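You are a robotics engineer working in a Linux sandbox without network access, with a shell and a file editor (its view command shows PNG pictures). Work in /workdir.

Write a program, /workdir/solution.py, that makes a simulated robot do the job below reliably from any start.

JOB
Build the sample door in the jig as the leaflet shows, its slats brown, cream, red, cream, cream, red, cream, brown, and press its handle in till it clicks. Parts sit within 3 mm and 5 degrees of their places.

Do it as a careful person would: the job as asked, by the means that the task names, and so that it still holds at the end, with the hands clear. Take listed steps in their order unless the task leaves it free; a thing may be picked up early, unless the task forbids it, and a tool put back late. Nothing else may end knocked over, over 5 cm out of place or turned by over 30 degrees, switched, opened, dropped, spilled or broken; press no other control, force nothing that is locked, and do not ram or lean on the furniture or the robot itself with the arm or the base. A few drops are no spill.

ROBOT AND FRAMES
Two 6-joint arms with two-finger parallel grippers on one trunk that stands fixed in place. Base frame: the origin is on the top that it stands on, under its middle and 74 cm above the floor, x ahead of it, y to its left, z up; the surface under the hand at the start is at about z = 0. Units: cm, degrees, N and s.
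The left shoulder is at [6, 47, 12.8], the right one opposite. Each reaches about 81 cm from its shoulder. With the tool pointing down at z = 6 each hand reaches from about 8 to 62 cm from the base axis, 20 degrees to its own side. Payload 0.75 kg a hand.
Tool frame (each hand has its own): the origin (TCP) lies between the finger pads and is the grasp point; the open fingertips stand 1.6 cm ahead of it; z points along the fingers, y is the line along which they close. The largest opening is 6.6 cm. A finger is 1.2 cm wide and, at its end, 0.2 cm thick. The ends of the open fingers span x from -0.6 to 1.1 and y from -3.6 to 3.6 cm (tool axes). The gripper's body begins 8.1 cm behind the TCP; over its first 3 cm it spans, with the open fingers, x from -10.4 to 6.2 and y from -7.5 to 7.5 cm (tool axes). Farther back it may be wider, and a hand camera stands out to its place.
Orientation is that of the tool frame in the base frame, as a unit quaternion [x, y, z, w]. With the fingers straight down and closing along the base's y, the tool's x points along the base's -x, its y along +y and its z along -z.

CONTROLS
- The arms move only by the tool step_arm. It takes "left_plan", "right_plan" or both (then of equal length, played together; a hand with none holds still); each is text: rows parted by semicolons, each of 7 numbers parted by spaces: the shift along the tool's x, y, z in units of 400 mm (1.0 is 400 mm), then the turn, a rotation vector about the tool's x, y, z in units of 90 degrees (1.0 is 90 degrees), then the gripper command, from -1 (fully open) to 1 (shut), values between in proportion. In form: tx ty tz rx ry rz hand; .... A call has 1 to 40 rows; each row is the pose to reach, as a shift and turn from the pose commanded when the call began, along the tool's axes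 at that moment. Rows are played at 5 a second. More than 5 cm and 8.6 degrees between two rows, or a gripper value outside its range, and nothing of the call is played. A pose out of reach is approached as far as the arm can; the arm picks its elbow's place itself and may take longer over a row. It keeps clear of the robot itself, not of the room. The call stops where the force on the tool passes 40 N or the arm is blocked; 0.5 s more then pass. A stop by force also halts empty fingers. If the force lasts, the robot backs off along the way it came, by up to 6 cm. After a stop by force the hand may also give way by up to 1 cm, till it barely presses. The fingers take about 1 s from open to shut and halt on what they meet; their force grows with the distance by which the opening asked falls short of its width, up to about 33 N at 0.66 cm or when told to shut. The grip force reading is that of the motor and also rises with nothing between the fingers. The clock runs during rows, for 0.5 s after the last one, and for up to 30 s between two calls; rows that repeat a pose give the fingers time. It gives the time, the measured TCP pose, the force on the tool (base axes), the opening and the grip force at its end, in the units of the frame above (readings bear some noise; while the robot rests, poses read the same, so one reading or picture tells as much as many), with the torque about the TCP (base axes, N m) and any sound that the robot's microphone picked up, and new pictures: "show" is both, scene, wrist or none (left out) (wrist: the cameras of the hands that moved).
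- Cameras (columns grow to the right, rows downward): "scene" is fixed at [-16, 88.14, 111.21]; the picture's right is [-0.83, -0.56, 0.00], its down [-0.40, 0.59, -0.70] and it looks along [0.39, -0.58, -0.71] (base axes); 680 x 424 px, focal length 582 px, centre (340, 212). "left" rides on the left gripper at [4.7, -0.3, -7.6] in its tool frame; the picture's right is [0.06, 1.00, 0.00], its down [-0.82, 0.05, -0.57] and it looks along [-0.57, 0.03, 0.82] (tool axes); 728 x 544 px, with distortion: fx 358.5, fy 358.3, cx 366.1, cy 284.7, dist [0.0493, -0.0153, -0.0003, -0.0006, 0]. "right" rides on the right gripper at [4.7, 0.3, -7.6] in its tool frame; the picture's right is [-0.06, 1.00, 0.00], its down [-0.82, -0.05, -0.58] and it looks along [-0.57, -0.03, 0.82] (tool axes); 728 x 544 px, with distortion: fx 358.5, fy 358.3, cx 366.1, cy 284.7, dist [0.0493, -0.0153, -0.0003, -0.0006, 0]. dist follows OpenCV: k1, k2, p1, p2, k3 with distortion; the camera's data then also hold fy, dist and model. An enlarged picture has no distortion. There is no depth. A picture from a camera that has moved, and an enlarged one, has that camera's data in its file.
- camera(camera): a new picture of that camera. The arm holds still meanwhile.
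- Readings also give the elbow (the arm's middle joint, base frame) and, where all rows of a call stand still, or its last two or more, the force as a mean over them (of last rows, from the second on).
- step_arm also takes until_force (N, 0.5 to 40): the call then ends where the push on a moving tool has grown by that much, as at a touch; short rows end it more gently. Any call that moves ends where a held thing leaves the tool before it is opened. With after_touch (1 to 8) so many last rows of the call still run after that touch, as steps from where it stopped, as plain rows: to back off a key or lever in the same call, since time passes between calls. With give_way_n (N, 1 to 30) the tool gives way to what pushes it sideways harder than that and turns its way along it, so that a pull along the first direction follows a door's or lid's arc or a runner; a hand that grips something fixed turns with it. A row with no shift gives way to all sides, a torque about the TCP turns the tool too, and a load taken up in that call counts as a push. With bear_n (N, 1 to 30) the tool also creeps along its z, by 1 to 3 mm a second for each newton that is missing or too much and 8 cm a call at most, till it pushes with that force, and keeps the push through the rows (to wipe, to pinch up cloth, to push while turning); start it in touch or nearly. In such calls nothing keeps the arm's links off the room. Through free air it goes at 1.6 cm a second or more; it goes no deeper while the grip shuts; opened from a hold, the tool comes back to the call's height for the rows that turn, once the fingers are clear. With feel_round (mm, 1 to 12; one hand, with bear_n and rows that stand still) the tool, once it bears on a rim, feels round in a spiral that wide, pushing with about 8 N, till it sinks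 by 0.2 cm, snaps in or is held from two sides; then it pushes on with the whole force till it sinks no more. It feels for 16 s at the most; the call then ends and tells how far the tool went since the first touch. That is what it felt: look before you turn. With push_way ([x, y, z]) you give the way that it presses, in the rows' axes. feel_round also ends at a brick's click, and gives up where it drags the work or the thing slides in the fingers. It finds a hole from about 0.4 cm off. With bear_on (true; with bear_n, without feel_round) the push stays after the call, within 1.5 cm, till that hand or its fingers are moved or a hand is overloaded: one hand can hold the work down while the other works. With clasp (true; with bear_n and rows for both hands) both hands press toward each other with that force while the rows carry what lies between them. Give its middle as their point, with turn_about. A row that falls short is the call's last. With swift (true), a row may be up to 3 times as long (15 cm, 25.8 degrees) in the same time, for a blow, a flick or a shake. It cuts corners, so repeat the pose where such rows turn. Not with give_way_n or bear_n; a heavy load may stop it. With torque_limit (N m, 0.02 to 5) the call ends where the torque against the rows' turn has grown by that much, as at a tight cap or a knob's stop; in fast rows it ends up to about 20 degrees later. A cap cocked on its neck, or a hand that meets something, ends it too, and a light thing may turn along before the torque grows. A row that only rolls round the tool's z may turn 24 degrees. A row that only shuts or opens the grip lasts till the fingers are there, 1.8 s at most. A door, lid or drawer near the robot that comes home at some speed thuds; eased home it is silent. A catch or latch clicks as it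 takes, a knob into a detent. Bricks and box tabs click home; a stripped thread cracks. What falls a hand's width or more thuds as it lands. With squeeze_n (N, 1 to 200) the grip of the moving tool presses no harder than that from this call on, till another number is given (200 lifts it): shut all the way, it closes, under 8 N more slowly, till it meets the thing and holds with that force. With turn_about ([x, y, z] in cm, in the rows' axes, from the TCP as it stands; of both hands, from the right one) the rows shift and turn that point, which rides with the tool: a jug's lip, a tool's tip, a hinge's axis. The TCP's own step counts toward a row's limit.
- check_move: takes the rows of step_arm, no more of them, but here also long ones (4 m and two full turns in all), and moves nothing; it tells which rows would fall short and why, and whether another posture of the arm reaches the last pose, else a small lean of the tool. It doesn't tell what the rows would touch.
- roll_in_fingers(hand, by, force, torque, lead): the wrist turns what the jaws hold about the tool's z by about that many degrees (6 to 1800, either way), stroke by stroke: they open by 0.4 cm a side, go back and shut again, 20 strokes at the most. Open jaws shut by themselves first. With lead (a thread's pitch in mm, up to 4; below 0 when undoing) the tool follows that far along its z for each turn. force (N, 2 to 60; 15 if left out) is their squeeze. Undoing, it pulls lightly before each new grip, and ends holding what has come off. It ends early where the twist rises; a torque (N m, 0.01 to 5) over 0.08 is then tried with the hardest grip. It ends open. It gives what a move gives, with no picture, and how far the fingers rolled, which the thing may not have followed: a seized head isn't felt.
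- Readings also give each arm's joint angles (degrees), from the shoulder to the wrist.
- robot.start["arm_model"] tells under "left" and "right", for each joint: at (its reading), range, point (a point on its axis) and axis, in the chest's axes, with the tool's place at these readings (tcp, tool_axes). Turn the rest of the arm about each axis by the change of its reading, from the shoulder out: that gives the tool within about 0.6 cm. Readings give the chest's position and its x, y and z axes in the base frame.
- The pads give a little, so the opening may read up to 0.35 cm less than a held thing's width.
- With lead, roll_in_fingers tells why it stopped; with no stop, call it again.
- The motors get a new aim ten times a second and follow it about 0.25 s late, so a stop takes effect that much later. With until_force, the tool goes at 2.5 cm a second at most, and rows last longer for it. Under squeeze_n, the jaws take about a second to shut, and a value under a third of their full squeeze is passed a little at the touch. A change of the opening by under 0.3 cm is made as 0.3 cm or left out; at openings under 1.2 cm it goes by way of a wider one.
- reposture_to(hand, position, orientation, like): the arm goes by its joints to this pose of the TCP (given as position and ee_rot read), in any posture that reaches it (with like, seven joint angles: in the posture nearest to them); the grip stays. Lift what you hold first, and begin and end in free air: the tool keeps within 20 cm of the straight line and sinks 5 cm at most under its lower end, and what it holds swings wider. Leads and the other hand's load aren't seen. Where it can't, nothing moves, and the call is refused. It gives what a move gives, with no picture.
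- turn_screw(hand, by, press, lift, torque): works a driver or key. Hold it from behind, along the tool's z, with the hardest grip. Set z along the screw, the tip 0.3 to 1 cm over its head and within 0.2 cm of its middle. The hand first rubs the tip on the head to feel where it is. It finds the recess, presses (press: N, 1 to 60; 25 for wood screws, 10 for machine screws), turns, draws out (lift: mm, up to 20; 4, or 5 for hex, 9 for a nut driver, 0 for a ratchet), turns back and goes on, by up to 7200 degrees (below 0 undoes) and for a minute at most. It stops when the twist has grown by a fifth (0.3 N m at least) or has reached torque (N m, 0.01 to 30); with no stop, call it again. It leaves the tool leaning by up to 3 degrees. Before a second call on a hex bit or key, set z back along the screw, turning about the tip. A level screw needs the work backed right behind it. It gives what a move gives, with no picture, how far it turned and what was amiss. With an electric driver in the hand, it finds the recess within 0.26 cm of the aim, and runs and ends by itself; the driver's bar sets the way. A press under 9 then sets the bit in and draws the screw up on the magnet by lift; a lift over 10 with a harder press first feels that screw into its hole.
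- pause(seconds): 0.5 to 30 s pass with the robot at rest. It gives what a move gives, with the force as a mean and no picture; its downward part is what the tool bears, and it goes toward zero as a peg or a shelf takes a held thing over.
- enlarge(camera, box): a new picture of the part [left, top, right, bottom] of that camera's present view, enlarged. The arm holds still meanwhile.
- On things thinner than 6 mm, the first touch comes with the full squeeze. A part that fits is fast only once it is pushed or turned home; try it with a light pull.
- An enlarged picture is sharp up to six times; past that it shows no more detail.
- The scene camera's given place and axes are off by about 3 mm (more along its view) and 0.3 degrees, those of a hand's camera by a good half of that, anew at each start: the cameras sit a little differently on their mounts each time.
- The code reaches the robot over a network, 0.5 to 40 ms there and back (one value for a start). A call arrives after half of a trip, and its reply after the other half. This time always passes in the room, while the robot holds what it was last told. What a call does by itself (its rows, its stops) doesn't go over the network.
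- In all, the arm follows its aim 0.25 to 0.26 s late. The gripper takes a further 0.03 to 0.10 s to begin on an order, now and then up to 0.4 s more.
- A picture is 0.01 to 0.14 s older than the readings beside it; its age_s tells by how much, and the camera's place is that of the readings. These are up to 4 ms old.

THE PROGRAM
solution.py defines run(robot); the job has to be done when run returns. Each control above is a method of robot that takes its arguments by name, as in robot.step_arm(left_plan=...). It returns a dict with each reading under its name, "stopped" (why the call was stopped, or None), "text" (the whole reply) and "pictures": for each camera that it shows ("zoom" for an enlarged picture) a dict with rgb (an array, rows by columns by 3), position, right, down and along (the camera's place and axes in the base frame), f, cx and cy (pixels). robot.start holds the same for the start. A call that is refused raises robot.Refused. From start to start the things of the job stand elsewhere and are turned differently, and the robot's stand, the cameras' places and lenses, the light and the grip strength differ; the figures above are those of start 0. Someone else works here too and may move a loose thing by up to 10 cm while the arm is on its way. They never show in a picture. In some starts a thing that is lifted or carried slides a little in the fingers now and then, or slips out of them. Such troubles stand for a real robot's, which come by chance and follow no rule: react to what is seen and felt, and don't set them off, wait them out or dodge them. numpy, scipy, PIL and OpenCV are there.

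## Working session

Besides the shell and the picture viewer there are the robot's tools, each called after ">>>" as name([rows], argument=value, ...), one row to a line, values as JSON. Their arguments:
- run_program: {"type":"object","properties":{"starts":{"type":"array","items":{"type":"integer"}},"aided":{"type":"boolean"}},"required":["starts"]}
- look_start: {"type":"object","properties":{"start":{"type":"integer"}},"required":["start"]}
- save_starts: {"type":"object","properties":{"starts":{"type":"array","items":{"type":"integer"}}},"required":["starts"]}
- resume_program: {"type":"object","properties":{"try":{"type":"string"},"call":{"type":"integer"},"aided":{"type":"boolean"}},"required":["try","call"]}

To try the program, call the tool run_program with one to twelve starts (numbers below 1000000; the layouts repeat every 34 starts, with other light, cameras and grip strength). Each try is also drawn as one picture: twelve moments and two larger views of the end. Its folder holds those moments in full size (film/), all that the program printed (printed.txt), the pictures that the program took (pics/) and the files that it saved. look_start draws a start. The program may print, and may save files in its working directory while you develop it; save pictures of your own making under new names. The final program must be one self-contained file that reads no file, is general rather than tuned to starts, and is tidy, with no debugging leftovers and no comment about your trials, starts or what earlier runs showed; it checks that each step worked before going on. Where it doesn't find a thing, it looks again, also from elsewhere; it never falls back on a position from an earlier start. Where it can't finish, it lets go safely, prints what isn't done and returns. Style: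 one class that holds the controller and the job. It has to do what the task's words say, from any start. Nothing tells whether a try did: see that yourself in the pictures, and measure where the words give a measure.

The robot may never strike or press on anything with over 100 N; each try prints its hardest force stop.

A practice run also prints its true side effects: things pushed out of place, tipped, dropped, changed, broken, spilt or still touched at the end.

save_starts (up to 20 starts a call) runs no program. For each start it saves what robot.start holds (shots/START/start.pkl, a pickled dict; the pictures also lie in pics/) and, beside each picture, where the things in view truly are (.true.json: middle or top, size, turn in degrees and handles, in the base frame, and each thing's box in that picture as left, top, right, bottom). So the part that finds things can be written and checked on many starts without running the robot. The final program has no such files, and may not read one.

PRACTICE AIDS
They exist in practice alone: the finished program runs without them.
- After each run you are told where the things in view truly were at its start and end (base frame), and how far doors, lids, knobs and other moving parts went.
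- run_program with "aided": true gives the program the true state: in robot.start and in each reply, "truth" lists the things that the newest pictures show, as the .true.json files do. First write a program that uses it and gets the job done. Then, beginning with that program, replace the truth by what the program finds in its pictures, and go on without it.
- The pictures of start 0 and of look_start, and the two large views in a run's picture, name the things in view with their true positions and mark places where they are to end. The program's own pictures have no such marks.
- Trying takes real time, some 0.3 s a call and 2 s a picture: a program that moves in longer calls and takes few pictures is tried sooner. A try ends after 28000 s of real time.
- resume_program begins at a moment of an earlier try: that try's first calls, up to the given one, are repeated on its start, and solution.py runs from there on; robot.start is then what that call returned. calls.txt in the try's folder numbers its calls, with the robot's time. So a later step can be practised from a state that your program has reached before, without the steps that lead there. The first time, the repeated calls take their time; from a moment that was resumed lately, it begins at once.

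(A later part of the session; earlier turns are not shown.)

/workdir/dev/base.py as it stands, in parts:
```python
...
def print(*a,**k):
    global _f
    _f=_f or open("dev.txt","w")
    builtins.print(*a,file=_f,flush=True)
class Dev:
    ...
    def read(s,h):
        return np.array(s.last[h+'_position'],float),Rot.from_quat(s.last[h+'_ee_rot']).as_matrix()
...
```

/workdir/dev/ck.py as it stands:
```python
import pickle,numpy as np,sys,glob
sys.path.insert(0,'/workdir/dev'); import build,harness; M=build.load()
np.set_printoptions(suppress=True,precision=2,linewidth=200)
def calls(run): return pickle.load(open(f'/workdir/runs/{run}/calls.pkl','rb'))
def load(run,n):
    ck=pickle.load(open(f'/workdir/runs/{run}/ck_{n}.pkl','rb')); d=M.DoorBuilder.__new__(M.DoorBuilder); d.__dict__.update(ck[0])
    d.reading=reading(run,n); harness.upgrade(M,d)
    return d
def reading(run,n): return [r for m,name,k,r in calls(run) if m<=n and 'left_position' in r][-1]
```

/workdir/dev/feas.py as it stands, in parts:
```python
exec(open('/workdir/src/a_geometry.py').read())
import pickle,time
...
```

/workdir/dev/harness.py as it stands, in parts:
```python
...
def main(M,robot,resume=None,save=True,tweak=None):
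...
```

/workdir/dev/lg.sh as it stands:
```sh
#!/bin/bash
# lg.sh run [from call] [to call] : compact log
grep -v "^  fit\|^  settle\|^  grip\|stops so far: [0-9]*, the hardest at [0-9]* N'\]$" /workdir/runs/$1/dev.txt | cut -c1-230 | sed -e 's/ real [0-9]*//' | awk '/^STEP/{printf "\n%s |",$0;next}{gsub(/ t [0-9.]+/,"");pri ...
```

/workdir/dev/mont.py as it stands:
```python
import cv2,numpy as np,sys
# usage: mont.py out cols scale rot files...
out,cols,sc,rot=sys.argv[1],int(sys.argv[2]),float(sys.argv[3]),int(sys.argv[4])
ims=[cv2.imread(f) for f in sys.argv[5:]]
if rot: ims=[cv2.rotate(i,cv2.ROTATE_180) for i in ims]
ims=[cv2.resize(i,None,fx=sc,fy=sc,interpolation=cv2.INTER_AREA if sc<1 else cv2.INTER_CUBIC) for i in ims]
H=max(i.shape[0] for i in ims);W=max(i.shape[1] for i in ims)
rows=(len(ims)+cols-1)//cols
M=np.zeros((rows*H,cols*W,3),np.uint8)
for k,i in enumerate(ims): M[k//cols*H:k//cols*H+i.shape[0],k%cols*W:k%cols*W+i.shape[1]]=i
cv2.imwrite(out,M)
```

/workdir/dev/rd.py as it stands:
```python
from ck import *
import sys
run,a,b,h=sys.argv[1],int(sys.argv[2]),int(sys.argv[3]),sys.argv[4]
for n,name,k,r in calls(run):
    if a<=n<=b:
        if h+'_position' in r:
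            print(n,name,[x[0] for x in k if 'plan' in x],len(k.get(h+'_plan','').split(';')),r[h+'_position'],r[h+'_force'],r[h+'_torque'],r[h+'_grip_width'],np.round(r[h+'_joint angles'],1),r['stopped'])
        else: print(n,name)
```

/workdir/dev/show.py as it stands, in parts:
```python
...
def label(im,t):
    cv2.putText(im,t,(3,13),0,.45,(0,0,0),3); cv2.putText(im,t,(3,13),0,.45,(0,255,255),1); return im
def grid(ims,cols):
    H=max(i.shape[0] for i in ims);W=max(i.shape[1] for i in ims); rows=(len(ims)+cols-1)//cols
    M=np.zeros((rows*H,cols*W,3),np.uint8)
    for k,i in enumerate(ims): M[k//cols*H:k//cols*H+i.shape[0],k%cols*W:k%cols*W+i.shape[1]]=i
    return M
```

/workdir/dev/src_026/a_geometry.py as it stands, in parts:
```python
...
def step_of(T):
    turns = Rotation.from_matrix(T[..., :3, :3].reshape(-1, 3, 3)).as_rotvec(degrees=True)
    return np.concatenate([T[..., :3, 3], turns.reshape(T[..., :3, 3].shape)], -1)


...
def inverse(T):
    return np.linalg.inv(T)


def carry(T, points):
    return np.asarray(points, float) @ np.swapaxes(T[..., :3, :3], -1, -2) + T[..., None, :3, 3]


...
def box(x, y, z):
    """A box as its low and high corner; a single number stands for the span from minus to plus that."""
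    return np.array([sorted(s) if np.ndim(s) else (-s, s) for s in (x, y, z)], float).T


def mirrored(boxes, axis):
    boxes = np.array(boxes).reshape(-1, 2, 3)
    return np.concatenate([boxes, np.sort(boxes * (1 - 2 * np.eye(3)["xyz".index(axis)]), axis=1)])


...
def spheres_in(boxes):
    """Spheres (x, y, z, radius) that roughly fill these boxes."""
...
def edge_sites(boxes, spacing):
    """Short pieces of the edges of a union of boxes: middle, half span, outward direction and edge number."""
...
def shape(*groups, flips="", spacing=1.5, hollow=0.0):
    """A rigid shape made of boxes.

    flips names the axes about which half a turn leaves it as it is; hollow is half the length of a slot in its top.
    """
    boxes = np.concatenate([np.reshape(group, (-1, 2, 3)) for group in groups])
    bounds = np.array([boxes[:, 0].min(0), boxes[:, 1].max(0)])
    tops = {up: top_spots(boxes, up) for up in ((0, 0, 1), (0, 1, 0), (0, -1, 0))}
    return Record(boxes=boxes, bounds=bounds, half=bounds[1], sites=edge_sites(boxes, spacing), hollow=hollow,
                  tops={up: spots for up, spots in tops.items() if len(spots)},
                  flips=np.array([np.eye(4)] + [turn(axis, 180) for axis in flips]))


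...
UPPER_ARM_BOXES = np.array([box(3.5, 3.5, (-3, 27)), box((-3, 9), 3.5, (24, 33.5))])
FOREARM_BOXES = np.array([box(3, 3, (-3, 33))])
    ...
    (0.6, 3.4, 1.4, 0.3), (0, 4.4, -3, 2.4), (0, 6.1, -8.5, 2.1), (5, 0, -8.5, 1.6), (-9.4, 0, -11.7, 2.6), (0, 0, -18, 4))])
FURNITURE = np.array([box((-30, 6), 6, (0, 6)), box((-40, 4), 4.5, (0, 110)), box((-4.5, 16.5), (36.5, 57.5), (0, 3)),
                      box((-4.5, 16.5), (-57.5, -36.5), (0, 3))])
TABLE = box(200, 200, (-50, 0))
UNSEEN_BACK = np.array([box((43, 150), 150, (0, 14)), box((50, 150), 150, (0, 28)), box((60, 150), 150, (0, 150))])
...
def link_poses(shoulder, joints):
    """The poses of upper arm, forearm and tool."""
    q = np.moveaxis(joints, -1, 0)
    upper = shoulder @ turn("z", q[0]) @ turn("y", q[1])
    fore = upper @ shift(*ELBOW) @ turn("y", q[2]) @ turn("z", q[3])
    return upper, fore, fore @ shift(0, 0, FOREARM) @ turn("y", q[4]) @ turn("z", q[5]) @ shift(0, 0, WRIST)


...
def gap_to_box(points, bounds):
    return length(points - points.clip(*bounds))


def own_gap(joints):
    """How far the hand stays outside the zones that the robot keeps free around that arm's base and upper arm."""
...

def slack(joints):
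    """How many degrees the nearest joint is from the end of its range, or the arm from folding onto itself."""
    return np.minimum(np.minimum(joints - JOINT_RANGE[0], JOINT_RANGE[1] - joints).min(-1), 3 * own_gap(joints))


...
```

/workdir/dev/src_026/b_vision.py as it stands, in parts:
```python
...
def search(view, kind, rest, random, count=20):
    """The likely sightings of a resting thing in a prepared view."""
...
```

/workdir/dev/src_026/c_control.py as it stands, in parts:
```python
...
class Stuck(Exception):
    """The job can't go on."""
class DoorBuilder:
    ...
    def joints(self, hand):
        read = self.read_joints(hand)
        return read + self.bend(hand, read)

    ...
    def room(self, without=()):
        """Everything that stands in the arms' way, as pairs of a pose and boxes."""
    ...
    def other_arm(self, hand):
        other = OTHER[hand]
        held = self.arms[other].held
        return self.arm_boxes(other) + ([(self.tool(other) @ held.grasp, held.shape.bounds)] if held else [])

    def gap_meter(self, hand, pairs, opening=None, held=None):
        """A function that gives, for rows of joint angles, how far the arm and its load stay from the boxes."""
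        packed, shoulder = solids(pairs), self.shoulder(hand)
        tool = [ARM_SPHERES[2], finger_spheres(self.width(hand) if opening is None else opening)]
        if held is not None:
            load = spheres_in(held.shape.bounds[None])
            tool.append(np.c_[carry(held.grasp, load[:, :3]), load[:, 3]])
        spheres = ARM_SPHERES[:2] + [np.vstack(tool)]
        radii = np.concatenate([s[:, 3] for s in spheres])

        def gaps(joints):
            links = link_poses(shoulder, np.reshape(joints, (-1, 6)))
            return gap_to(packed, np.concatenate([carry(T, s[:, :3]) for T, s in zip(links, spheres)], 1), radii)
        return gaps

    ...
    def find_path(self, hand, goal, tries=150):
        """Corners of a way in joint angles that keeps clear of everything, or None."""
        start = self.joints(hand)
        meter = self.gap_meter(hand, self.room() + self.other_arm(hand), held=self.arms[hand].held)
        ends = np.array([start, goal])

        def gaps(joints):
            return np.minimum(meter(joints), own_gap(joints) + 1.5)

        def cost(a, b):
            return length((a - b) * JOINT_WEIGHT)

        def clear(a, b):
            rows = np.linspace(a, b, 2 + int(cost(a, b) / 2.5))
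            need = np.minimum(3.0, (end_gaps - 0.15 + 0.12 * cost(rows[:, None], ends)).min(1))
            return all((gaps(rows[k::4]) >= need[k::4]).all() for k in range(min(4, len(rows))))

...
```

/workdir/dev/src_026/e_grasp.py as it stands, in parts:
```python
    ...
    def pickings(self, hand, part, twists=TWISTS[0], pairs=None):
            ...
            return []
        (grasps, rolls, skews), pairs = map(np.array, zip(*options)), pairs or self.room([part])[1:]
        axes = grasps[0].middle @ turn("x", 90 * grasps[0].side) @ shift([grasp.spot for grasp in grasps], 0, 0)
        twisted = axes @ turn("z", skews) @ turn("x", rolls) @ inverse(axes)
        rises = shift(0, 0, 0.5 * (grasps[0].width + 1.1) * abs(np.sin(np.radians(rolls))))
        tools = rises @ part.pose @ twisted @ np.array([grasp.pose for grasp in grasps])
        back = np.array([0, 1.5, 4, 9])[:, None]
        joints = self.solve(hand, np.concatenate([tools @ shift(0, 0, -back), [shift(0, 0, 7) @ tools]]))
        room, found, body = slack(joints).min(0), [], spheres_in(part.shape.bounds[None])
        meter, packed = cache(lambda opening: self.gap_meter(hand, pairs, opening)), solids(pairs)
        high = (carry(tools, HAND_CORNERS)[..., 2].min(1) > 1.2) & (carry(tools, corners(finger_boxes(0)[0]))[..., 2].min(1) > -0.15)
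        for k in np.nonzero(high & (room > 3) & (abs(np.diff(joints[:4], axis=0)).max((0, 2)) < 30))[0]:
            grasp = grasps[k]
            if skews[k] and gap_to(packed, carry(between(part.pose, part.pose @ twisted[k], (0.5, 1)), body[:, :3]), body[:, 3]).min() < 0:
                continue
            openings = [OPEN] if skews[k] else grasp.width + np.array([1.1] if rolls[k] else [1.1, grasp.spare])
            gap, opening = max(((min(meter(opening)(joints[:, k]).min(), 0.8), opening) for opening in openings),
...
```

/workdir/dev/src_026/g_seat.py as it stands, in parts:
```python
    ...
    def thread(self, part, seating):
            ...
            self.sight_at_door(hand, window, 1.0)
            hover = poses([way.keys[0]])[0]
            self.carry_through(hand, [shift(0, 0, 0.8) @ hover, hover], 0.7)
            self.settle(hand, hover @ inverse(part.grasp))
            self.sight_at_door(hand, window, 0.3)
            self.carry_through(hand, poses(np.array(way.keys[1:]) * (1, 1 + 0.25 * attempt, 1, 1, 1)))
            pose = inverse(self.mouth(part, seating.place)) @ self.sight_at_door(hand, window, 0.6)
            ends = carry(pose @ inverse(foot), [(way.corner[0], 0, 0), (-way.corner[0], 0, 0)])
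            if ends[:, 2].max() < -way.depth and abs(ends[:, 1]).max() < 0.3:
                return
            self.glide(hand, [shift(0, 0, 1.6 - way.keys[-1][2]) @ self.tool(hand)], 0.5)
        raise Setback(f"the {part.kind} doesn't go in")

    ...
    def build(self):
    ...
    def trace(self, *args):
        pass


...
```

View /tmp/m1.png

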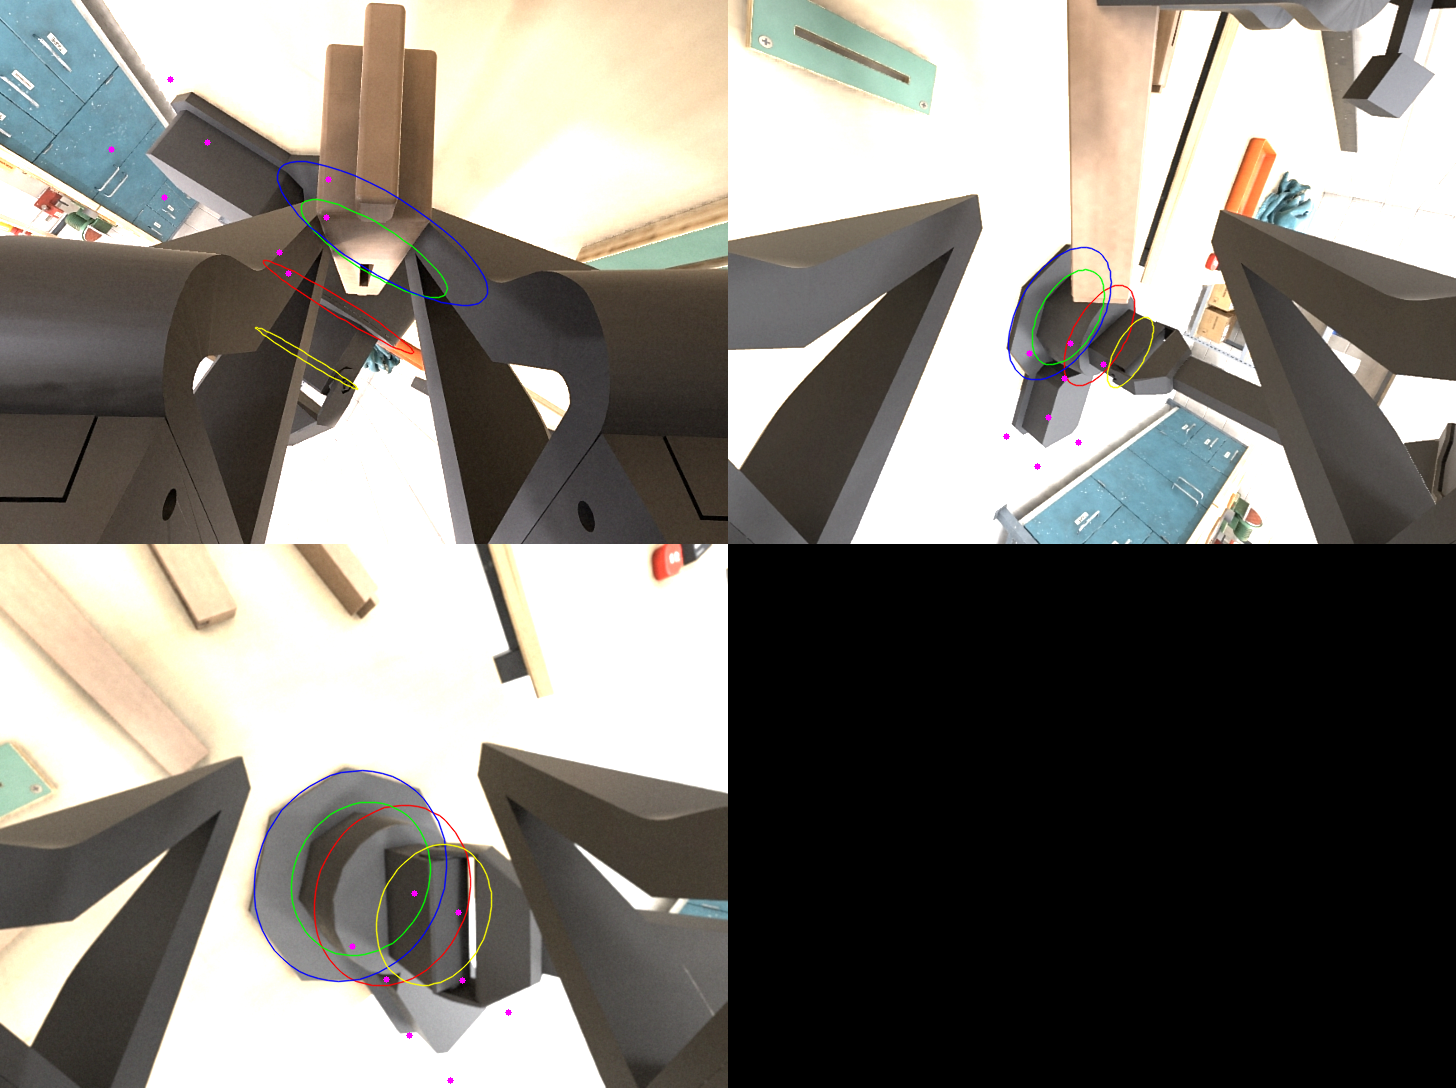

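```bash
cd /workdir; python - <<'E'
import re
p='src/a_geometry.py'; s=open(p).read()
s=s.replace('''FURNITURE = np.array([box((-30, 6), 6, (0, 6)), box((-40, 4), 4.5, (0, 110)), box((-4.5, 16.5), (36.5, 57.5), (0, 3)),
                      box((-4.5, 16.5), (-57.5, -36.5), (0, 3))])
''','''BASE_BOXES = np.array([box(10.5, 10.5, (0, 3)), box((-19, 8.5), 4.5, (0, 8)), box(4.5, 8.5, (0, 8)), box(6.5, 6.5, (0, 8)),
                       box(5, 5, (0, 17))])
FURNITURE = np.concatenate([[box((-30, 6), 6, (0, 6)), box((-40, 4), 4.5, (0, 110))], mirrored(BASE_BOXES + (6, 47, 0), "y")])
''')
s=s.replace('''    return Record(boxes=boxes, bounds=bounds, half=bounds[1], sites=edge_sites(boxes, spacing), hollow=hollow,
                  tops={up: spots for up, spots in tops.items() if len(spots)},
''','''    return Record(boxes=boxes, bounds=bounds, half=bounds[1], sites=edge_sites(boxes, spacing), hollow=hollow,
                  spheres=spheres_in([bounds]), tops={up: spots for up, spots in tops.items() if len(spots)},
''')
s=s.replace('''def slack(joints):''','''def load_gap(joints, part):
    """How far a held part stays from the arm that carries it."""
    upper, fore, tool = link_poses(np.eye(4), joints)
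    centres, radii = carry(part.grasp, part.shape.spheres[:, :3]), part.shape.spheres[:, 3]
    return (np.minimum(gap_to_box(carry(inverse(upper) @ tool, centres), UPPER_ARM_BOXES[0]),
                       gap_to_box(carry(inverse(fore) @ tool, centres), FOREARM_BOXES[0])) - radii).min(-1)


def slack(joints):''')
open(p,'w').write(s)
p='src/c_control.py'; s=open(p).read()
s=s.replace('''            load = spheres_in(held.shape.bounds[None])
            tool.append(np.c_[carry(held.grasp, load[:, :3]), load[:, 3]])
''','''            tool.append(np.c_[carry(held.grasp, held.shape.spheres[:, :3]), held.shape.spheres[:, 3]])
''')
s=s.replace('''        start = self.joints(hand)
        meter = self.gap_meter(hand, self.room() + self.other_arm(hand), held=self.arms[hand].held)
        ends = np.array([start, goal])

        def gaps(joints):
            return np.minimum(meter(joints), own_gap(joints) + 1.5)
''','''        start, held = self.joints(hand), self.arms[hand].held
        meter = self.gap_meter(hand, self.room() + self.other_arm(hand), held=held)
        ends = np.array([start, goal])

        def gaps(joints):
            own = np.minimum(own_gap(joints), load_gap(joints, held) if held else np.inf)
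            return np.minimum(meter(joints), own + 1.5)
''')
open(p,'w').write(s)
p='src/e_grasp.py'; s=open(p).read()
s=s.replace("slack(joints).min(0), [], spheres_in(part.shape.bounds[None])","slack(joints).min(0), [], part.shape.spheres")
open(p,'w').write(s)
E
cd dev; (python t_plan.py 023_start41 023_start46 026_start75 & python t_plan.py 026_start54 026_start80 026_start62; wait); ./lg.sh 026_start55 | tail -n 42 | cut -c1-420
```

```text
54 [ 41. -10.] [MOVE slat [64. -1.] True] rd rd rh(5) lh(3) lh(2) rh lh rh lh lh lh lh rh rd3 15s
41 [ 40. -10.] [MOVE rail [  8. -33.] True] rd rd rh(5) lh(3) lh lh lh rh rh lh lh lh rh rd3 16s
80 [ 31. -10.] [MOVE slat [14. 34.] True] rh rd rh(5) lh(3) lh rh lh [NO rail [ 30. -53.] 0] lh lh lh lh lh rd3 23s
46 [ 31. -10.] [MOVE slat [14. 34.] True] rh rd rh(5) lh(3) lh rh lh [NO rail [ 30. -53.] 0] lh lh lh lh lh rd3 23s
75 [ 40. -10.] [MOVE rail [  8. -33.] True] rd rd rh(5) lh(3) lh lh lh rh rh lh lh lh rh rd3 16s
62 [41. -0.] rd rd rh(5) lh(3) lh(2) lh lh rh lh lh lh lh rh rd3 18s
STEP 6 None call 325 t 506.4 | pick ['slat'] call 325;
STEP 6 left call 335 t 520.4 | hand_over ['left'] call 336;
STEP 6 right call 350 t 536.7 | watch ['slat'] call 351;
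STEP 7 None call 366 t 562.6 | confirm [] call 366;   heights [-0.19 -0.24];
STEP 7 None call 367 t 562.6 | pick ['rail'] call 367;
STEP 7 right call 376 t 578.6 | hand_over ['right'] call 377;
STEP 7 left call 390 t 593.7 | watch ['rail'] call 391; PRINT Part 8: the rail doesn't go in.;
STEP 7 left call 440 t 651.4 | watch ['rail'] call 441;
STEP 8 None call 488 t 706.6 | confirm [] call 488;   heights [-0.09 -0.33];
STEP 8 None call 489 t 706.6 | pick ['slat'] call 489;
STEP 8 left call 497 t 719.9 | hand_over ['left'] call 498;
STEP 8 right call 512 t 736.1 | watch ['slat'] call 513;
STEP 9 None call 529 t 764.2 | confirm [] call 529;   heights [-0.26 -0.24];
STEP 9 None call 530 t 764.2 | inspect ['slat'] call 530;
STEP 9 None call 533 t 772.7 | pick ['slat'] call 533;
STEP 9 left call 546 t 787.9 | hand_over ['left'] call 547; step_aside ['right'] call 547;   STOP left call 549 [-60. -15. 114. -66.  61. 124.] [10.  8. 29.] stopped in row 15 (left hand): the held thing left the tool; the commanded pose is now the measured one ['heard: thud', 'stopped in row 15 (left hand): the held th; PRINT Part 10: the left arm was stopped on its way.;
STEP 9 None call 550 t 797.7 | pick ['slat'] call 553; step_aside ['left'] call 553;
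STEP 9 right call 566 t 823.2 | watch ['slat'] call 567;
STEP 10 None call 585 t 851.2 | confirm [] call 585;   heights None;   heights [-0.16 -0.08];
STEP 10 None call 588 t 853.3 | pick ['slat'] call 588;
STEP 10 right call 600 t 872.5 | hand_over ['right'] call 601;
STEP 10 left call 616 t 893.8 | watch ['slat'] call 617;
STEP 11 None call 633 t 918.7 | confirm [] call 633;   heights [-0.09 -0.08];
STEP 11 None call 634 t 918.7 | pick ['slat'] call 634;
STEP 11 left call 644 t 935.3 | hand_over ['left'] call 645;
STEP 11 right call 659 t 951.5 | watch ['slat'] call 660;
STEP 12 None call 679 t 978.1 | confirm [] call 679;   heights [-0.12 -0.04];
STEP 12 None call 680 t 978.1 | pick ['slotted rail'] call 680;
STEP 12 right call 693 t 994.2 | hand_over ['right'] call 694;   STOP right call 695 [ 61.   8.  81. -16.  81.  12.] [ 31. -11.  24.] stopped in row 9 (right hand): the held thing left the tool; the commanded pose is now the measured one ['stopped in row 9 (right hand): the held thing left th; PRINT Part 13: the right arm was stopped on its way.;
STEP 12 None call 696 t 997.5 | inspect ['slotted rail'] call 699;
STEP 12 None call 701 t 1002.9 | pick ['slotted rail'] call 701; PRINT Part 13: the slotted rail isn't where it was.;
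STEP 12 None call 707 t 1010.5 | inspect ['slotted rail'] call 709;
STEP 12 None call 715 t 1029.7 | pick ['slotted rail'] call 715; PRINT Part 13: the slotted rail isn't where it was.;
STEP 12 None call 717 t 1037.3 | inspect ['slotted rail'] call 719; step_aside ['left'] call 719;
STEP 12 None call 722 t 1046.5 | pick ['slotted rail'] call 722; PRINT Part 13: the slotted rail isn't where it was.;
STEP 12 None call 728 t 1055.6 | pick ['slotted rail'] call 730;
STEP 12 right call 744 t 1075.6 | watch ['slotted rail'] call 745;
STEP 13 None call 759 t 1097.5 | confirm [] call 759;   heights [-0.37  0.07];
STEP 13 None call 760 t 1097.5 | inspect ['handle'] call 760;
STEP 13 None call 762 t 1104.7 | pick ['handle'] call 762;
STEP 13 right call 770 t 1114.8 | watch ['handle'] call 771;
STEP 14 None call 785 t 1139.0 | confirm [] call 785;   heights [0.05 0.05]; press ['handle'] call 786;   heights [-0.09 -0.13];   trace press 0.0 4.0 -0.23 False;   trace press 0.5 8.0 -0.21 False;   trace press 1.0 8.3 -0.2 False;   trace press 1.5 10.4 -0.18 False;   trace press 2.0 12.5 -0.16 False;   trace press 2.5 14.7 -0.14 False;   note ['heard: snap'];   trace press 3.0 17.0 -0.03 True;   heights [-0.13 -0.
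```

```bash
cd /workdir/dev; ./lg.sh 026_start80 | grep -n "STEP [27] " | cut -c1-300; awk '/^STEP 7 left call 390/,/^STEP 8/' ../runs/026_start55/dev.txt | cut -c1-200 | head -90
```

```text
13:STEP 2 None call 142 t 211.1 | confirm [] call 142;   heights [0.02 0.02];
14:STEP 2 None call 143 t 211.1 | pick ['rail'] call 143;
15:STEP 2 right call 154 t 230.1 | hand_over ['right'] call 155;
16:STEP 2 left call 168 t 248.7 | watch ['rail'] call 169;
33:STEP 7 None call 360 t 534.6 | confirm [] call 360;   heights [-0.2  -0.18];
34:STEP 7 None call 361 t 534.6 | pick ['rail'] call 361; step_aside ['right'] call 361;
35:STEP 7 left call 375 t 562.0 | hand_over ['left'] call 376;
36:STEP 7 right call 389 t 577.5 | watch ['rail'] call 390;
STEP 7 left call 390 t 593.7
  fit 127 call 391 18:1.00 | [ 0.03 -0.    0.39 -0.29  0.27 -0.51] [0. 0. 0. 0. 0. 0.] 0.0s
watch ['rail'] call 391 t 593.7 real 572
  fit 128 call 395 63:0.98 58:0.95 55:0.96 24:1.00 19:0.95 28:0.96 | [ 0.25 -0.02 -0.1  -0.05 -0.69  0.59] [ 0.08 -0.01 -0.24  0.16 -0.05  0.27] [-0.11  0.05 -0.2   0.1   0.17 -0.05] 0.2s
  settle l 0.14 n=5 0.14 0.56
  fit 129 call 403 63:0.97 50:1.00 37:1.00 21:1.00 17:0.94 24:0.79 | [ 0.    0.    0.01  0.16 -0.1   0.06] [ 0.03  0.   -0.22  0.19 -0.04  0.2 ] [-0.11  0.05 -0.17  0.12  0.18 -0.06] 0.2s
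  fit 130 call 406 60:1.00 52:1.00 36:0.97 20:1.00 19:1.00 28:0.82 | [-0.03 -0.01  0.    0.43 -0.32  0.12] [ 0.05  0.02 -0.12  0.1   0.14 -0.07] [-0.05  0.05 -0.1   0.15  0.15 -0.1 ] 0.2s
  fit 131 call 409 63:0.98 56:0.95 44:0.98 24:1.00 17:1.00 25:0.72 | [ 0.03  0.   -0.02 -0.19 -0.05 -0.06] [ 0.05  0.   -0.16  0.12 -0.01  0.15] [-0.04  0.05 -0.13  0.15  0.14 -0.12] 0.2s
  settle l 0.11 n=1 0.11 0.33
  fit 132 call 413 63:0.98 50:1.00 38:0.97 22:1.00 17:1.00 24:0.79 | [ 0.01  0.01  0.02 -0.26 -0.21  0.15] [-0.02 -0.01 -0.23  0.21 -0.06  0.24] [-0.08  0.06 -0.15  0.15  0.17 -0.03] 0.2s
  fit 133 call 416 62:0.97 52:0.94 41:0.95 20:1.00 19:1.00 29:0.76 | [-0.02 -0.   -0.02 -0.32 -0.47  0.09] [ 0.03 -0.01 -0.07  0.16  0.15 -0.01] [-0.01  0.08 -0.1   0.17  0.1  -0.05] 0.2s
  fit 134 call 419 63:0.98 56:0.91 44:0.98 23:1.00 19:1.00 24:0.79 | [ 0.05 -0.   -0.01  0.09 -0.24 -0.08] [-0.01 -0.04 -0.18  0.17 -0.13  0.24] [-0.03  0.06 -0.16  0.14  0.1   0.01] 0.2s
  settle l 0.03 n=2 0.03 0.23
  fit 135 call 424 60:0.97 52:0.98 40:0.97 21:1.00 19:0.89 24:0.92 | [ 0.02 -0.01 -0.03  0.01  0.07 -0.19] [ 0.04 -0.05 -0.18  0.03 -0.17  0.29] [-0.1   0.   -0.13  0.1   0.18  0.02] 0.2s
  fit 136 call 427 60:0.97 56:0.95 51:0.96 22:1.00 19:0.95 29:0.97 | [ 0.02  0.01 -0.01 -0.3  -0.01  0.18] [-0.07 -0.   -0.18  0.14 -0.13  0.27] [-0.12  0.06 -0.09  0.13  0.23 -0.12] 0.2s
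  fit 137 call 430 63:0.98 55:0.91 56:0.96 23:0.96 19:0.95 28:0.96 | [-0.06  0.01  0.04  0.13  0.07 -0.03] [-0.03 -0.02 -0.17  0.12 -0.13  0.22] [-0.03  0.09 -0.1   0.17  0.12 -0.11] 0.2s
  settle l 0.11 n=0 0.11 0.19
  fit 138 call 433 63:0.97 48:1.00 40:0.97 21:0.95 9:0.89 26:0.81 | [-0.01  0.    0.03  0.23 -0.16  0.01] [-0.01 -0.   -0.22  0.21 -0.05  0.18] [-0.08  0.08 -0.14  0.15  0.17 -0.08] 0.2s
  fit 139 call 436 60:0.98 57:0.89 49:0.96 21:1.00 19:0.95 29:0.97 | [-0.   -0.01 -0.02  0.14  0.09 -0.09] [-0.04  0.03 -0.19  0.12 -0.06  0.14] [-0.12  0.11 -0.07  0.18  0.23 -0.16] 0.2s
PRINT Part 8: the rail doesn't go in.
  grip l 0.0 -> 2.88 F 29.0 n=2
STEP 7 left call 440 t 651.4
  fit 140 call 441 15:1.00 | [-0.11 -0.02 -0.04 -0.07  0.96 -0.36] [0. 0. 0. 0. 0. 0.] 0.0s
watch ['rail'] call 441 t 651.4 real 653
  fit 141 call 445 60:0.98 62:1.00 46:0.98 30:1.00 20:0.90 26:0.96 | [ 0.15  0.   -0.03 -0.4  -0.67  0.18] [ 0.12  0.   -0.09 -0.08 -0.13  0.33] [-0.1  -0.05 -0.24  0.08  0.18 -0.1 ] 0.2s
  settle l 0.08 n=0 0.08 0.48
  fit 142 call 448 60:0.97 58:1.00 34:0.97 28:0.96 20:0.90 24:0.92 | [ 0.01 -0.    0.    0.29 -0.1  -0.04] [ 0.06 -0.04 -0.11 -0.03 -0.22  0.31] [-0.1  -0.02 -0.17  0.12  0.19 -0.08] 0.2s
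  fit 143 call 451 59:0.97 61:0.98 40:1.00 27:1.00 20:0.95 28:0.64 | [-0.03  0.02  0.05 -0.34 -0.32  0.34] [-0.06  0.01 -0.16  0.14 -0.12  0.29] [-0.03  0.05 -0.09  0.17  0.16 -0.01] 0.2s
  fit 144 call 454 63:0.97 64:1.00 42:1.00 29:1.00 20:0.95 26:0.88 | [-0.03 -0.    0.03  0.55 -0.08 -0.16] [ 0.1  -0.01 -0.14  0.1  -0.02  0.11] [-0.02  0.01 -0.21  0.14  0.11  0.01] 0.2s
  settle l 0.03 n=2 0.03 0.30
  fit 145 call 459 63:0.94 61:1.00 34:1.00 31:0.97 20:0.95 28:0.68 | [ 0.    0.01  0.01 -0.02 -0.12  0.07] [-0.04  0.   -0.22  0.19 -0.11  0.27] [-0.02  0.01 -0.14  0.15  0.13  0.  ] 0.2s
  fit 146 call 462 62:0.94 61:1.00 47:0.98 27:1.00 20:0.95 31:0.97 | [ 0.01 -0.   -0.04 -0.32  0.21  0.08] [ 0.06  0.03 -0.12  0.13  0.13  0.05] [-0.07  0.01 -0.16  0.15  0.17 -0.05] 0.2s
  fit 147 call 465 63:0.97 64:1.00 52:0.98 29:0.97 20:0.95 30:0.77 | [ 0.   -0.    0.   -0.17 -0.04  0.01] [-0.01  0.03 -0.17  0.12 -0.06  0.21] [-0.06  0.05 -0.12  0.18  0.16 -0.08] 0.2s
  settle l 0.10 n=3 0.10 0.19
  fit 148 call 471 60:0.98 59:1.00 33:0.97 28:1.00 10:0.90 22:0.91 | [ 0.01 -0.01 -0.03 -0.    0.17 -0.29] [ 0.1  -0.04 -0.11  0.01 -0.05  0.17] [-0.09 -0.03 -0.12  0.15  0.21 -0.03] 0.2s
  fit 149 call 474 58:0.98 68:0.97 58:0.97 26:0.96 20:0.95 23:0.96 | [-0.03 -0.03  0.05  0.47 -0.63 -0.14] [ 0.14  0.05 -0.16  0.08 -0.14  0.28] [-0.09  0.02 -0.13  0.16  0.22 -0.08] 0.2s
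  fit 150 call 477 63:0.95 71:0.94 66:0.97 31:1.00 20:0.95 30:0.97 | [ 0.03  0.03 -0.04 -0.14  0.1   0.45] [-0.07  0.01 -0.16  0.06 -0.16  0.28] [-0.02  0.05 -0.11  0.18  0.14 -0.03] 0.4s
  settle l 0.05 n=1 0.05 0.50
  fit 151 call 481 63:1.00 58:1.00 33:0.97 28:0.96 20:0.95 22:0.77 | [ 0.    0.01  0.04 -0.01 -0.26  0.16] [ 0.01  0.01 -0.21  0.16 -0.08  0.27] [-0.08  0.01 -0.15  0.14  0.2  -0.03] 0.2s
  fit 152 call 484 53:0.98 60:1.00 36:1.00 31:0.97 22:0.95 24:0.96 | [ 0.02 -0.   -0.02 -0.24 -0.37 -0.  ] [ 0.02 -0.   -0.13  0.15  0.06  0.05] [-0.04 -0.03 -0.14  0.11  0.12  0.03] 0.2s
  grip l 3.6 -> 3.6 F 0.7 n=1
STEP 8 None call 488 t 706.6
```

```bash
cd /workdir/dev; R=../runs/026_start55; ls $R/pics | grep -v json | awk -F_ '$1>=400 && $1<=486' | tr '\n' ' '; python mont.py /tmp/m1.png 3 0.75 0 $R/pics/402_*.png $R/pics/405_*.png $R/pics/415_*.png $R/pics/426_*.png $R/pics/435_*.png $R/pics/450_*.png $R/pics/461_*.png $R/pics/473_*.png $R/pics/483_*.png; python rd.py 026_start55 394 440 left | grep step_arm
```

```text
401_zoom.png 402_right.png 408_right.png 411_zoom.png 413_zoom.png 418_right.png 420_right.png 422_left.png 423_right.png 426_left.png 427_right.png 433_left.png 436_zoom.png 437_left.png 444_zoom.png 445_left.png 447_zoom.png 448_left.png 450_zoom.png 451_left.png 454_zoom.png 455_left.png 458_zoom.png 459_left.png 461_zoom.png 462_left.png 466_zoom.png 467_left.png 469_zoom.png 470_left.png 472_zoom.png 473_left.png 475_zoom.png 476_left.png 478_zoom.png 479_left.png 484_left.png 396 step_arm ['l'] 5 [40.77, -5.26, 27.0] [-0.3, -1.5, 1.2] [0.02, 0.11, -0.07] 2.92 [  72.8   36.8    0.    69.9 -105.2   67.4   23.1] None
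397 step_arm ['l'] 1 [40.81, -5.34, 26.97] [-1.0, 2.9, -0.7] [0.0, -0.02, -0.02] 2.92 [  72.8   37.     0.    69.7 -105.2   67.4   22.1] None
398 step_arm ['l'] 1 [40.81, -5.5, 26.88] [1.1, -0.6, 0.8] [0.0, 0.06, -0.04] 2.92 [  72.8   37.3    0.    69.7 -105.8   67.4   23.5] None
399 step_arm ['l'] 1 [40.78, -5.43, 26.58] [0.6, -3.7, -2.1] [0.0, 0.01, 0.0] 2.92 [  72.8   37.3    0.    70.1 -105.8   67.4   22.9] None
400 step_arm ['l'] 1 [40.77, -5.43, 26.7] [-0.8, 0.6, -1.5] [-0.02, -0.02, -0.02] 2.92 [  72.9   37.3    0.    69.7 -105.2   67.4   22.4] None
401 step_arm ['l'] 1 [40.75, -5.54, 27.02] [0.7, -2.1, -2.0] [-0.02, 0.09, 0.03] 2.92 [  72.9   37.3    0.    69.4 -105.6   67.4   23.2] None
404 step_arm ['l'] 24 [40.65, -5.25, 25.85] [-0.2, 1.2, 1.7] [-0.26, -0.04, 0.08] 2.88 [ 73.   35.5   0.   69.7 -97.4  64.7  19. ] None
407 step_arm ['l'] 8 [40.72, -5.41, 28.17] [0.4, -0.2, -2.1] [-0.01, -0.06, 0.03] 2.88 [ 73.   34.8   0.   66.4 -95.2  64.2  14.1] None
410 step_arm ['l'] 5 [40.67, -5.49, 27.29] [0.1, -0.4, 0.4] [0.01, 0.06, -0.07] 2.88 [  73.1   37.5    0.    68.7 -105.4   68.1   22.2] None
411 step_arm ['l'] 1 [40.66, -5.45, 26.87] [-0.4, -0.1, 0.7] [0.03, 0.07, -0.06] 2.88 [  73.    37.6    0.    69.3 -105.7   68.3   23. ] None
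414 step_arm ['l'] 27 [40.52, -5.26, 25.75] [-0.8, 0.2, 2.9] [-0.28, -0.12, 0.1] 2.88 [ 73.3  36.2   0.   68.9 -97.2  65.8  19.5] None
417 step_arm ['l'] 8 [40.6, -5.39, 27.6] [0.0, 0.2, -2.3] [-0.02, -0.02, -0.04] 2.88 [ 73.3  35.7   0.   66.  -95.2  65.6  14.7] None
420 step_arm ['l'] 5 [40.53, -5.52, 26.89] [0.0, -0.9, 0.7] [0.0, 0.08, -0.07] 2.88 [  73.4   38.4    0.    67.6 -104.5   69.3   22.1] None
421 step_arm ['l'] 1 [40.62, -5.48, 26.68] [0.0, -4.4, -0.4] [-0.02, -0.03, 0.07] 2.88 [  73.3   38.4    0.    67.9 -104.5   69.3   22. ] None
422 step_arm ['l'] 1 [40.67, -5.49, 27.01] [0.3, 1.7, -1.7] [0.03, 0.04, -0.05] 2.88 [  73.3   38.4    0.    67.3 -104.2   69.2   21.2] None
425 step_arm ['l'] 29 [40.3, -5.46, 25.84] [-1.9, 0.4, 1.9] [-0.24, -0.06, 0.07] 2.88 [ 73.7  36.7   0.   67.3 -95.6  66.5  17.2] None
428 step_arm ['l'] 8 [40.38, -5.64, 27.93] [-1.2, -1.2, -2.3] [-0.01, -0.03, 0.04] 2.88 [ 73.7  36.    0.   64.1 -93.2  65.9  11.9] None
431 step_arm ['l'] 5 [40.73, -5.41, 27.13] [0.2, -0.6, 0.2] [0.03, 0.07, -0.11] 2.88 [  73.1   37.8    0.    67.9 -104.2   68.6   21.6] None
434 step_arm ['l'] 30 [40.28, -5.47, 25.87] [-1.0, 0.6, 1.9] [-0.21, -0.06, 0.03] 2.88 [ 73.6  36.1   0.   68.2 -95.9  65.7  17.4] None
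437 step_arm ['l'] 8 [40.41, -5.66, 27.97] [-0.3, 0.2, -2.5] [-0.01, -0.06, 0.1] 2.88 [ 73.5  35.5   0.   64.9 -93.9  65.2  12.4] None
438 step_arm ['l'] 1 [40.41, -5.66, 28.02] [-0.6, -1.9, -2.5] [0.0, -0.03, 0.07] 2.88 [ 73.6  35.5   0.   64.9 -93.8  65.2  12.4] None
439 step_arm ['l'] 1 [40.39, -5.64, 28.1] [0.7, -0.5, -2.1] [-0.02, -0.03, 0.11] 2.88 [ 73.6  35.5   0.   64.9 -93.8  65.2  12.4] None
440 step_arm ['l'] 5 [40.5, -5.81, 31.39] [-0.5, 0.0, -2.5] [0.01, -0.02, 0.06] 2.88 [ 73.5  35.    0.   59.2 -90.7  65.1   5.2] None[ WARN:0@0.018] global loadsave.cpp:275 findDecoder imread_('../runs/026_start55/pics/405_*.png'): can't open/read file: check file path/integrity
[ WARN:0@0.018] global loadsave.cpp:275 findDecoder imread_('../runs/026_start55/pics/415_*.png'): can't open/read file: check file path/integrity
[ WARN:0@0.029] global loadsave.cpp:275 findDecoder imread_('../runs/026_start55/pics/435_*.png'): can't open/read file: check file path/integrity
[ WARN:0@0.060] global loadsave.cpp:275 findDecoder imread_('../runs/026_start55/pics/483_*.png'): can't open/read file: check file path/integrity
Traceback (most recent call last):
  File "/workdir/dev/mont.py", line 6, in <module>
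    ims=[cv2.resize(i,None,fx=sc,fy=sc,interpolation=cv2.INTER_AREA if sc<1 else cv2.INTER_CUBIC) for i in ims]
         ~~~~~~~~~~^^^^^^^^^^^^^^^^^^^^^^^^^^^^^^^^^^^^^^^^^^^^^^^^^^^^^^^^^^^^^^^^^^^^^^^^^^^^^^
cv2.error: OpenCV(4.12.0) /io/opencv/modules/imgproc/src/resize.cpp:4208: error: (-215:Assertion failed) !ssize.empty() in function 'resize'
```

```bash
cd /workdir/dev; R=../runs/026_start55; python - <<'E'
import cv2,show
R='../runs/026_start55'
ims=[show.label(cv2.imread(f'{R}/fits/{n}.jpg')[:,728:].copy(),str(n)) for n in (129,130,133,139,146,152)]
cv2.imwrite('/tmp/m1.png',show.grid(ims,2))
E
```

```text
(no output)
```

View /tmp/m1.png

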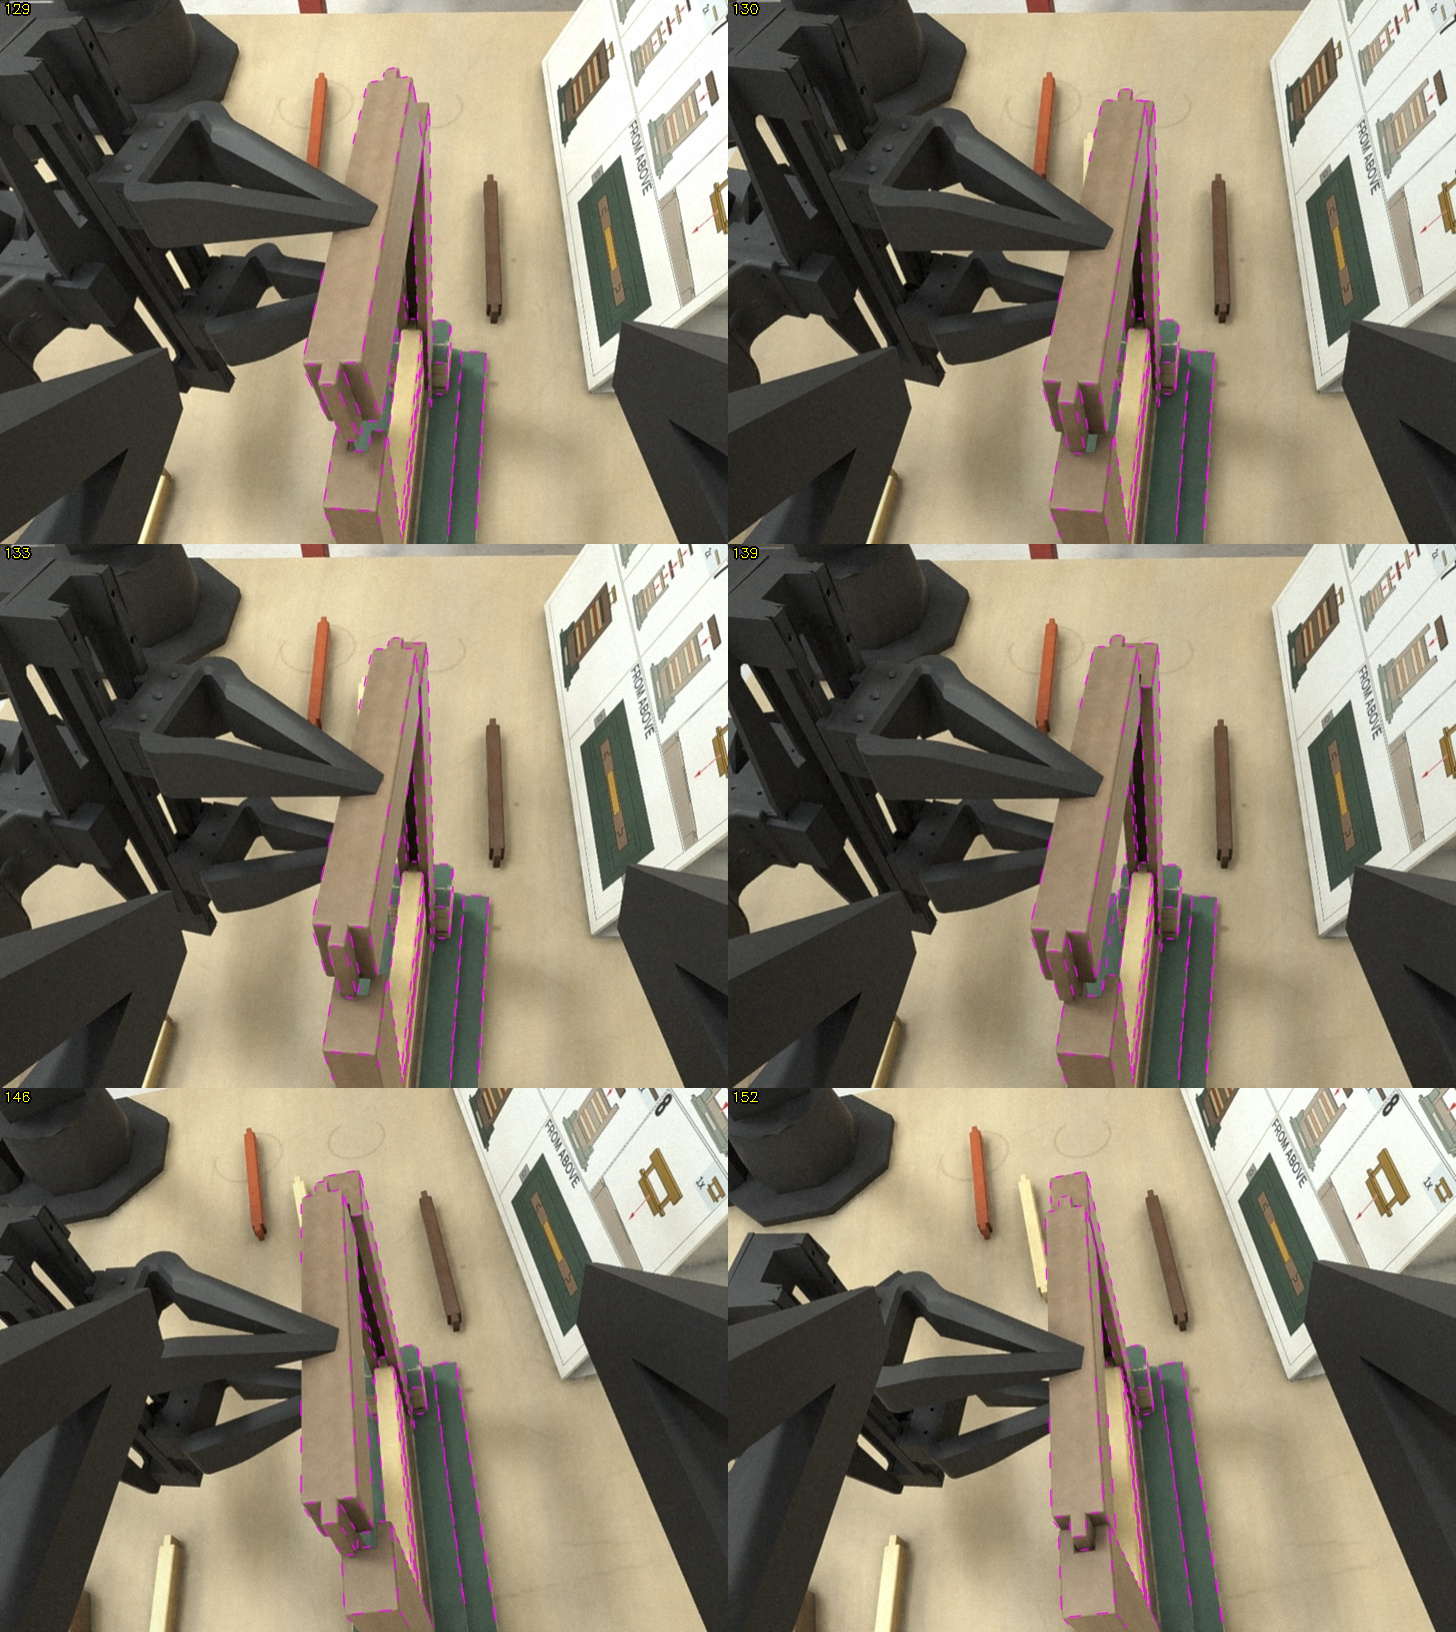

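```bash
cd /workdir/dev; python - <<'E'
import glob,re
from collections import Counter,defaultdict
C=defaultdict(Counter)
for f in sorted(glob.glob('../runs/026_*/dev.txt')+glob.glob('../runs/023_*/dev.txt')):
    t=open(f).read()
    for blk in t.split('\nSTEP '):
        m=re.search(r"watch \['(.*?)'\]",blk)
        if m:
            n=len(re.findall(r'\n  settle',blk)); C[m.group(1)][n]+=1
            if n>2: print(f.split('/')[2],blk.split('\n')[0],m.group(1),n,'doesn' in blk)
for k,v in C.items(): print(k,sorted(v.items()))
E
cd ..; python - <<'E'
p='src/g_seat.py'; s=open(p).read()
s=s.replace('''            if ends[:, 2].max() < -way.depth''','''            self.trace("thread", attempt, ends.ravel(), step_of(pose @ inverse(foot))[3:])
            if ends[:, 2].max() < -way.depth''')
open(p,'w').write(s)
E
cat > solution.py <<'E'
import sys; sys.path.insert(0,'/workdir/dev')
from harness import *
M=build.load()
def tweak(d):
    n=len(d.built); adv=d.advance
    def a():
        if len(d.built)>n: raise M.Stuck('enough')
        adv()
    d.advance=a; d.finish=lambda:None
def run(robot): main(M,robot,resume=('026_start55',390),tweak=tweak)
E
```

```text
023_start43 13 right call 670 t 1004.6 handle 3 False
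023_start51 4 right call 262 t 412.7 slat 4 True
026_start55 7 left call 390 t 593.7 rail 4 True
026_start55 7 left call 440 t 651.4 rail 4 False
026_start59 13 right call 639 t 944.0 handle 3 False
stile [(0, 4), (1, 43), (2, 5)]
rail [(1, 39), (2, 6), (4, 2)]
slat [(0, 1), (1, 158), (2, 23), (4, 1)]
slotted rail [(1, 21)]
handle [(0, 1), (1, 12), (2, 7), (3, 2)]
```

>>> resume_program(try="026_start55", call=390)

```text
start 55: the program ran to its end; ended at 594 s after 0 calls; force stops 0; side effects: sd rail0 is still touched; picture: runs/027_start55/film.png
truly, at the start (base frame, cm): grooved oak stile middle [41.8, -35.5, 1.0], turned -83.0 degrees; grooved oak stile middle [39.9, -46.3, 1.0], turned -98.0 degrees; plain oak rail middle [27.9, -7.5, 1.5], turned 108.0 degrees; walnut slat middle [45.9, 21.8, 0.8], turned -86.0 degrees; maple slat middle [13.4, 27.2, 0.8], turned 59.0 degrees; cherry slat middle [33.3, 14.7, 0.8], turned 179.0 degrees; maple slat middle [16.1, 9.4, 0.8], turned -93.0 degrees; plain oak rail middle [43.6, -26.8, 1.5], turned 8.0 degrees; maple slat middle [57.2, -6.8, 0.8], turned -170.0 degrees; cherry slat middle [27.6, 37.0, 0.8], turned -85.0 degrees; maple slat middle [33.5, 27.4, 0.8], turned -83.0 degrees; walnut slat middle [39.1, 25.7, 0.8], turned -94.0 degrees; slotted oak rail middle [15.4, -13.7, 1.5], turned -79.0 degrees; brass carrying handle middle [18.1, -37.1, 0.7], turned 85.0 degrees; leaflet middle [61.7, 28.7, 13.3], turned -84.0 degrees
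truly, at the end (base frame, cm): grooved oak stile middle [41.0, -14.0, 12.8], turned -90.0 degrees; grooved oak stile middle [41.0, 4.1, 12.8], turned 90.0 degrees; plain oak rail middle [28.6, -8.4, 23.6], turned 63.0 degrees; walnut slat middle [45.9, 21.8, 0.8], turned -86.0 degrees; maple slat middle [41.0, -5.0, 11.6], turned 90.0 degrees; cherry slat middle [41.0, -5.0, 10.0], turned -90.0 degrees; maple slat middle [41.0, -5.0, 8.4], turned -90.0 degrees; plain oak rail middle [41.0, -5.0, 4.5], turned -90.0 degrees; maple slat middle [21.6, -10.9, 0.8], turned 89.0 degrees; cherry slat middle [27.6, 37.0, 0.8], turned -85.0 degrees; maple slat middle [33.5, 27.4, 0.8], turned -83.0 degrees; walnut slat middle [41.0, -5.0, 6.8], turned -90.0 degrees; slotted oak rail middle [15.4, -13.7, 1.5], turned -79.0 degrees; brass carrying handle middle [18.1, -37.1, 0.7], turned 85.0 degrees
```

```bash
cd /workdir; cat runs/027_start55/dev.txt | tail -20; ls runs/027_start55
```

```text
Traceback (most recent call last):
  File "/workdir/dev/harness.py", line 115, in main
    d.build()
    ~~~~~~~^^
  File "door.py", line 2000, in build
    self.advance()
    ~~~~~~~~~~~~^^
  File "solution.py", line 8, in a
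    adv()
    ~~~^^
  File "/workdir/dev/harness.py", line 68, in advance
    def advance(s): checkpoint(s,w,str(w.n),quiet=True); log('STEP',len(s.built),s.holder(),'call',w.n,'t',w.time); adv(s)
                    ~~~~~~~~~~^^^^^^^^^^^^^^^^^^^^^^^^^
  File "/workdir/dev/harness.py", line 80, in checkpoint
    st={k:v for k,v in d.__dict__.items() if k not in('robot','reading','probe','start','survey')}; pickle.dump((st,extra,w.n),open(f'ck_{name}.pkl','wb'))
                                                                                                    ~~~~~~~~~~~^^^^^^^^^^^^^^^^^^^^^^^^^^^^^^^^^^^^^^^^^^^^
AttributeError: Can't get local object 'tweak.<locals>.a'

end 0 0
calls.pkl
calls.txt
ck_390.pkl
dev.txt
film
film.png
fits
printed.txt
solution.py
```

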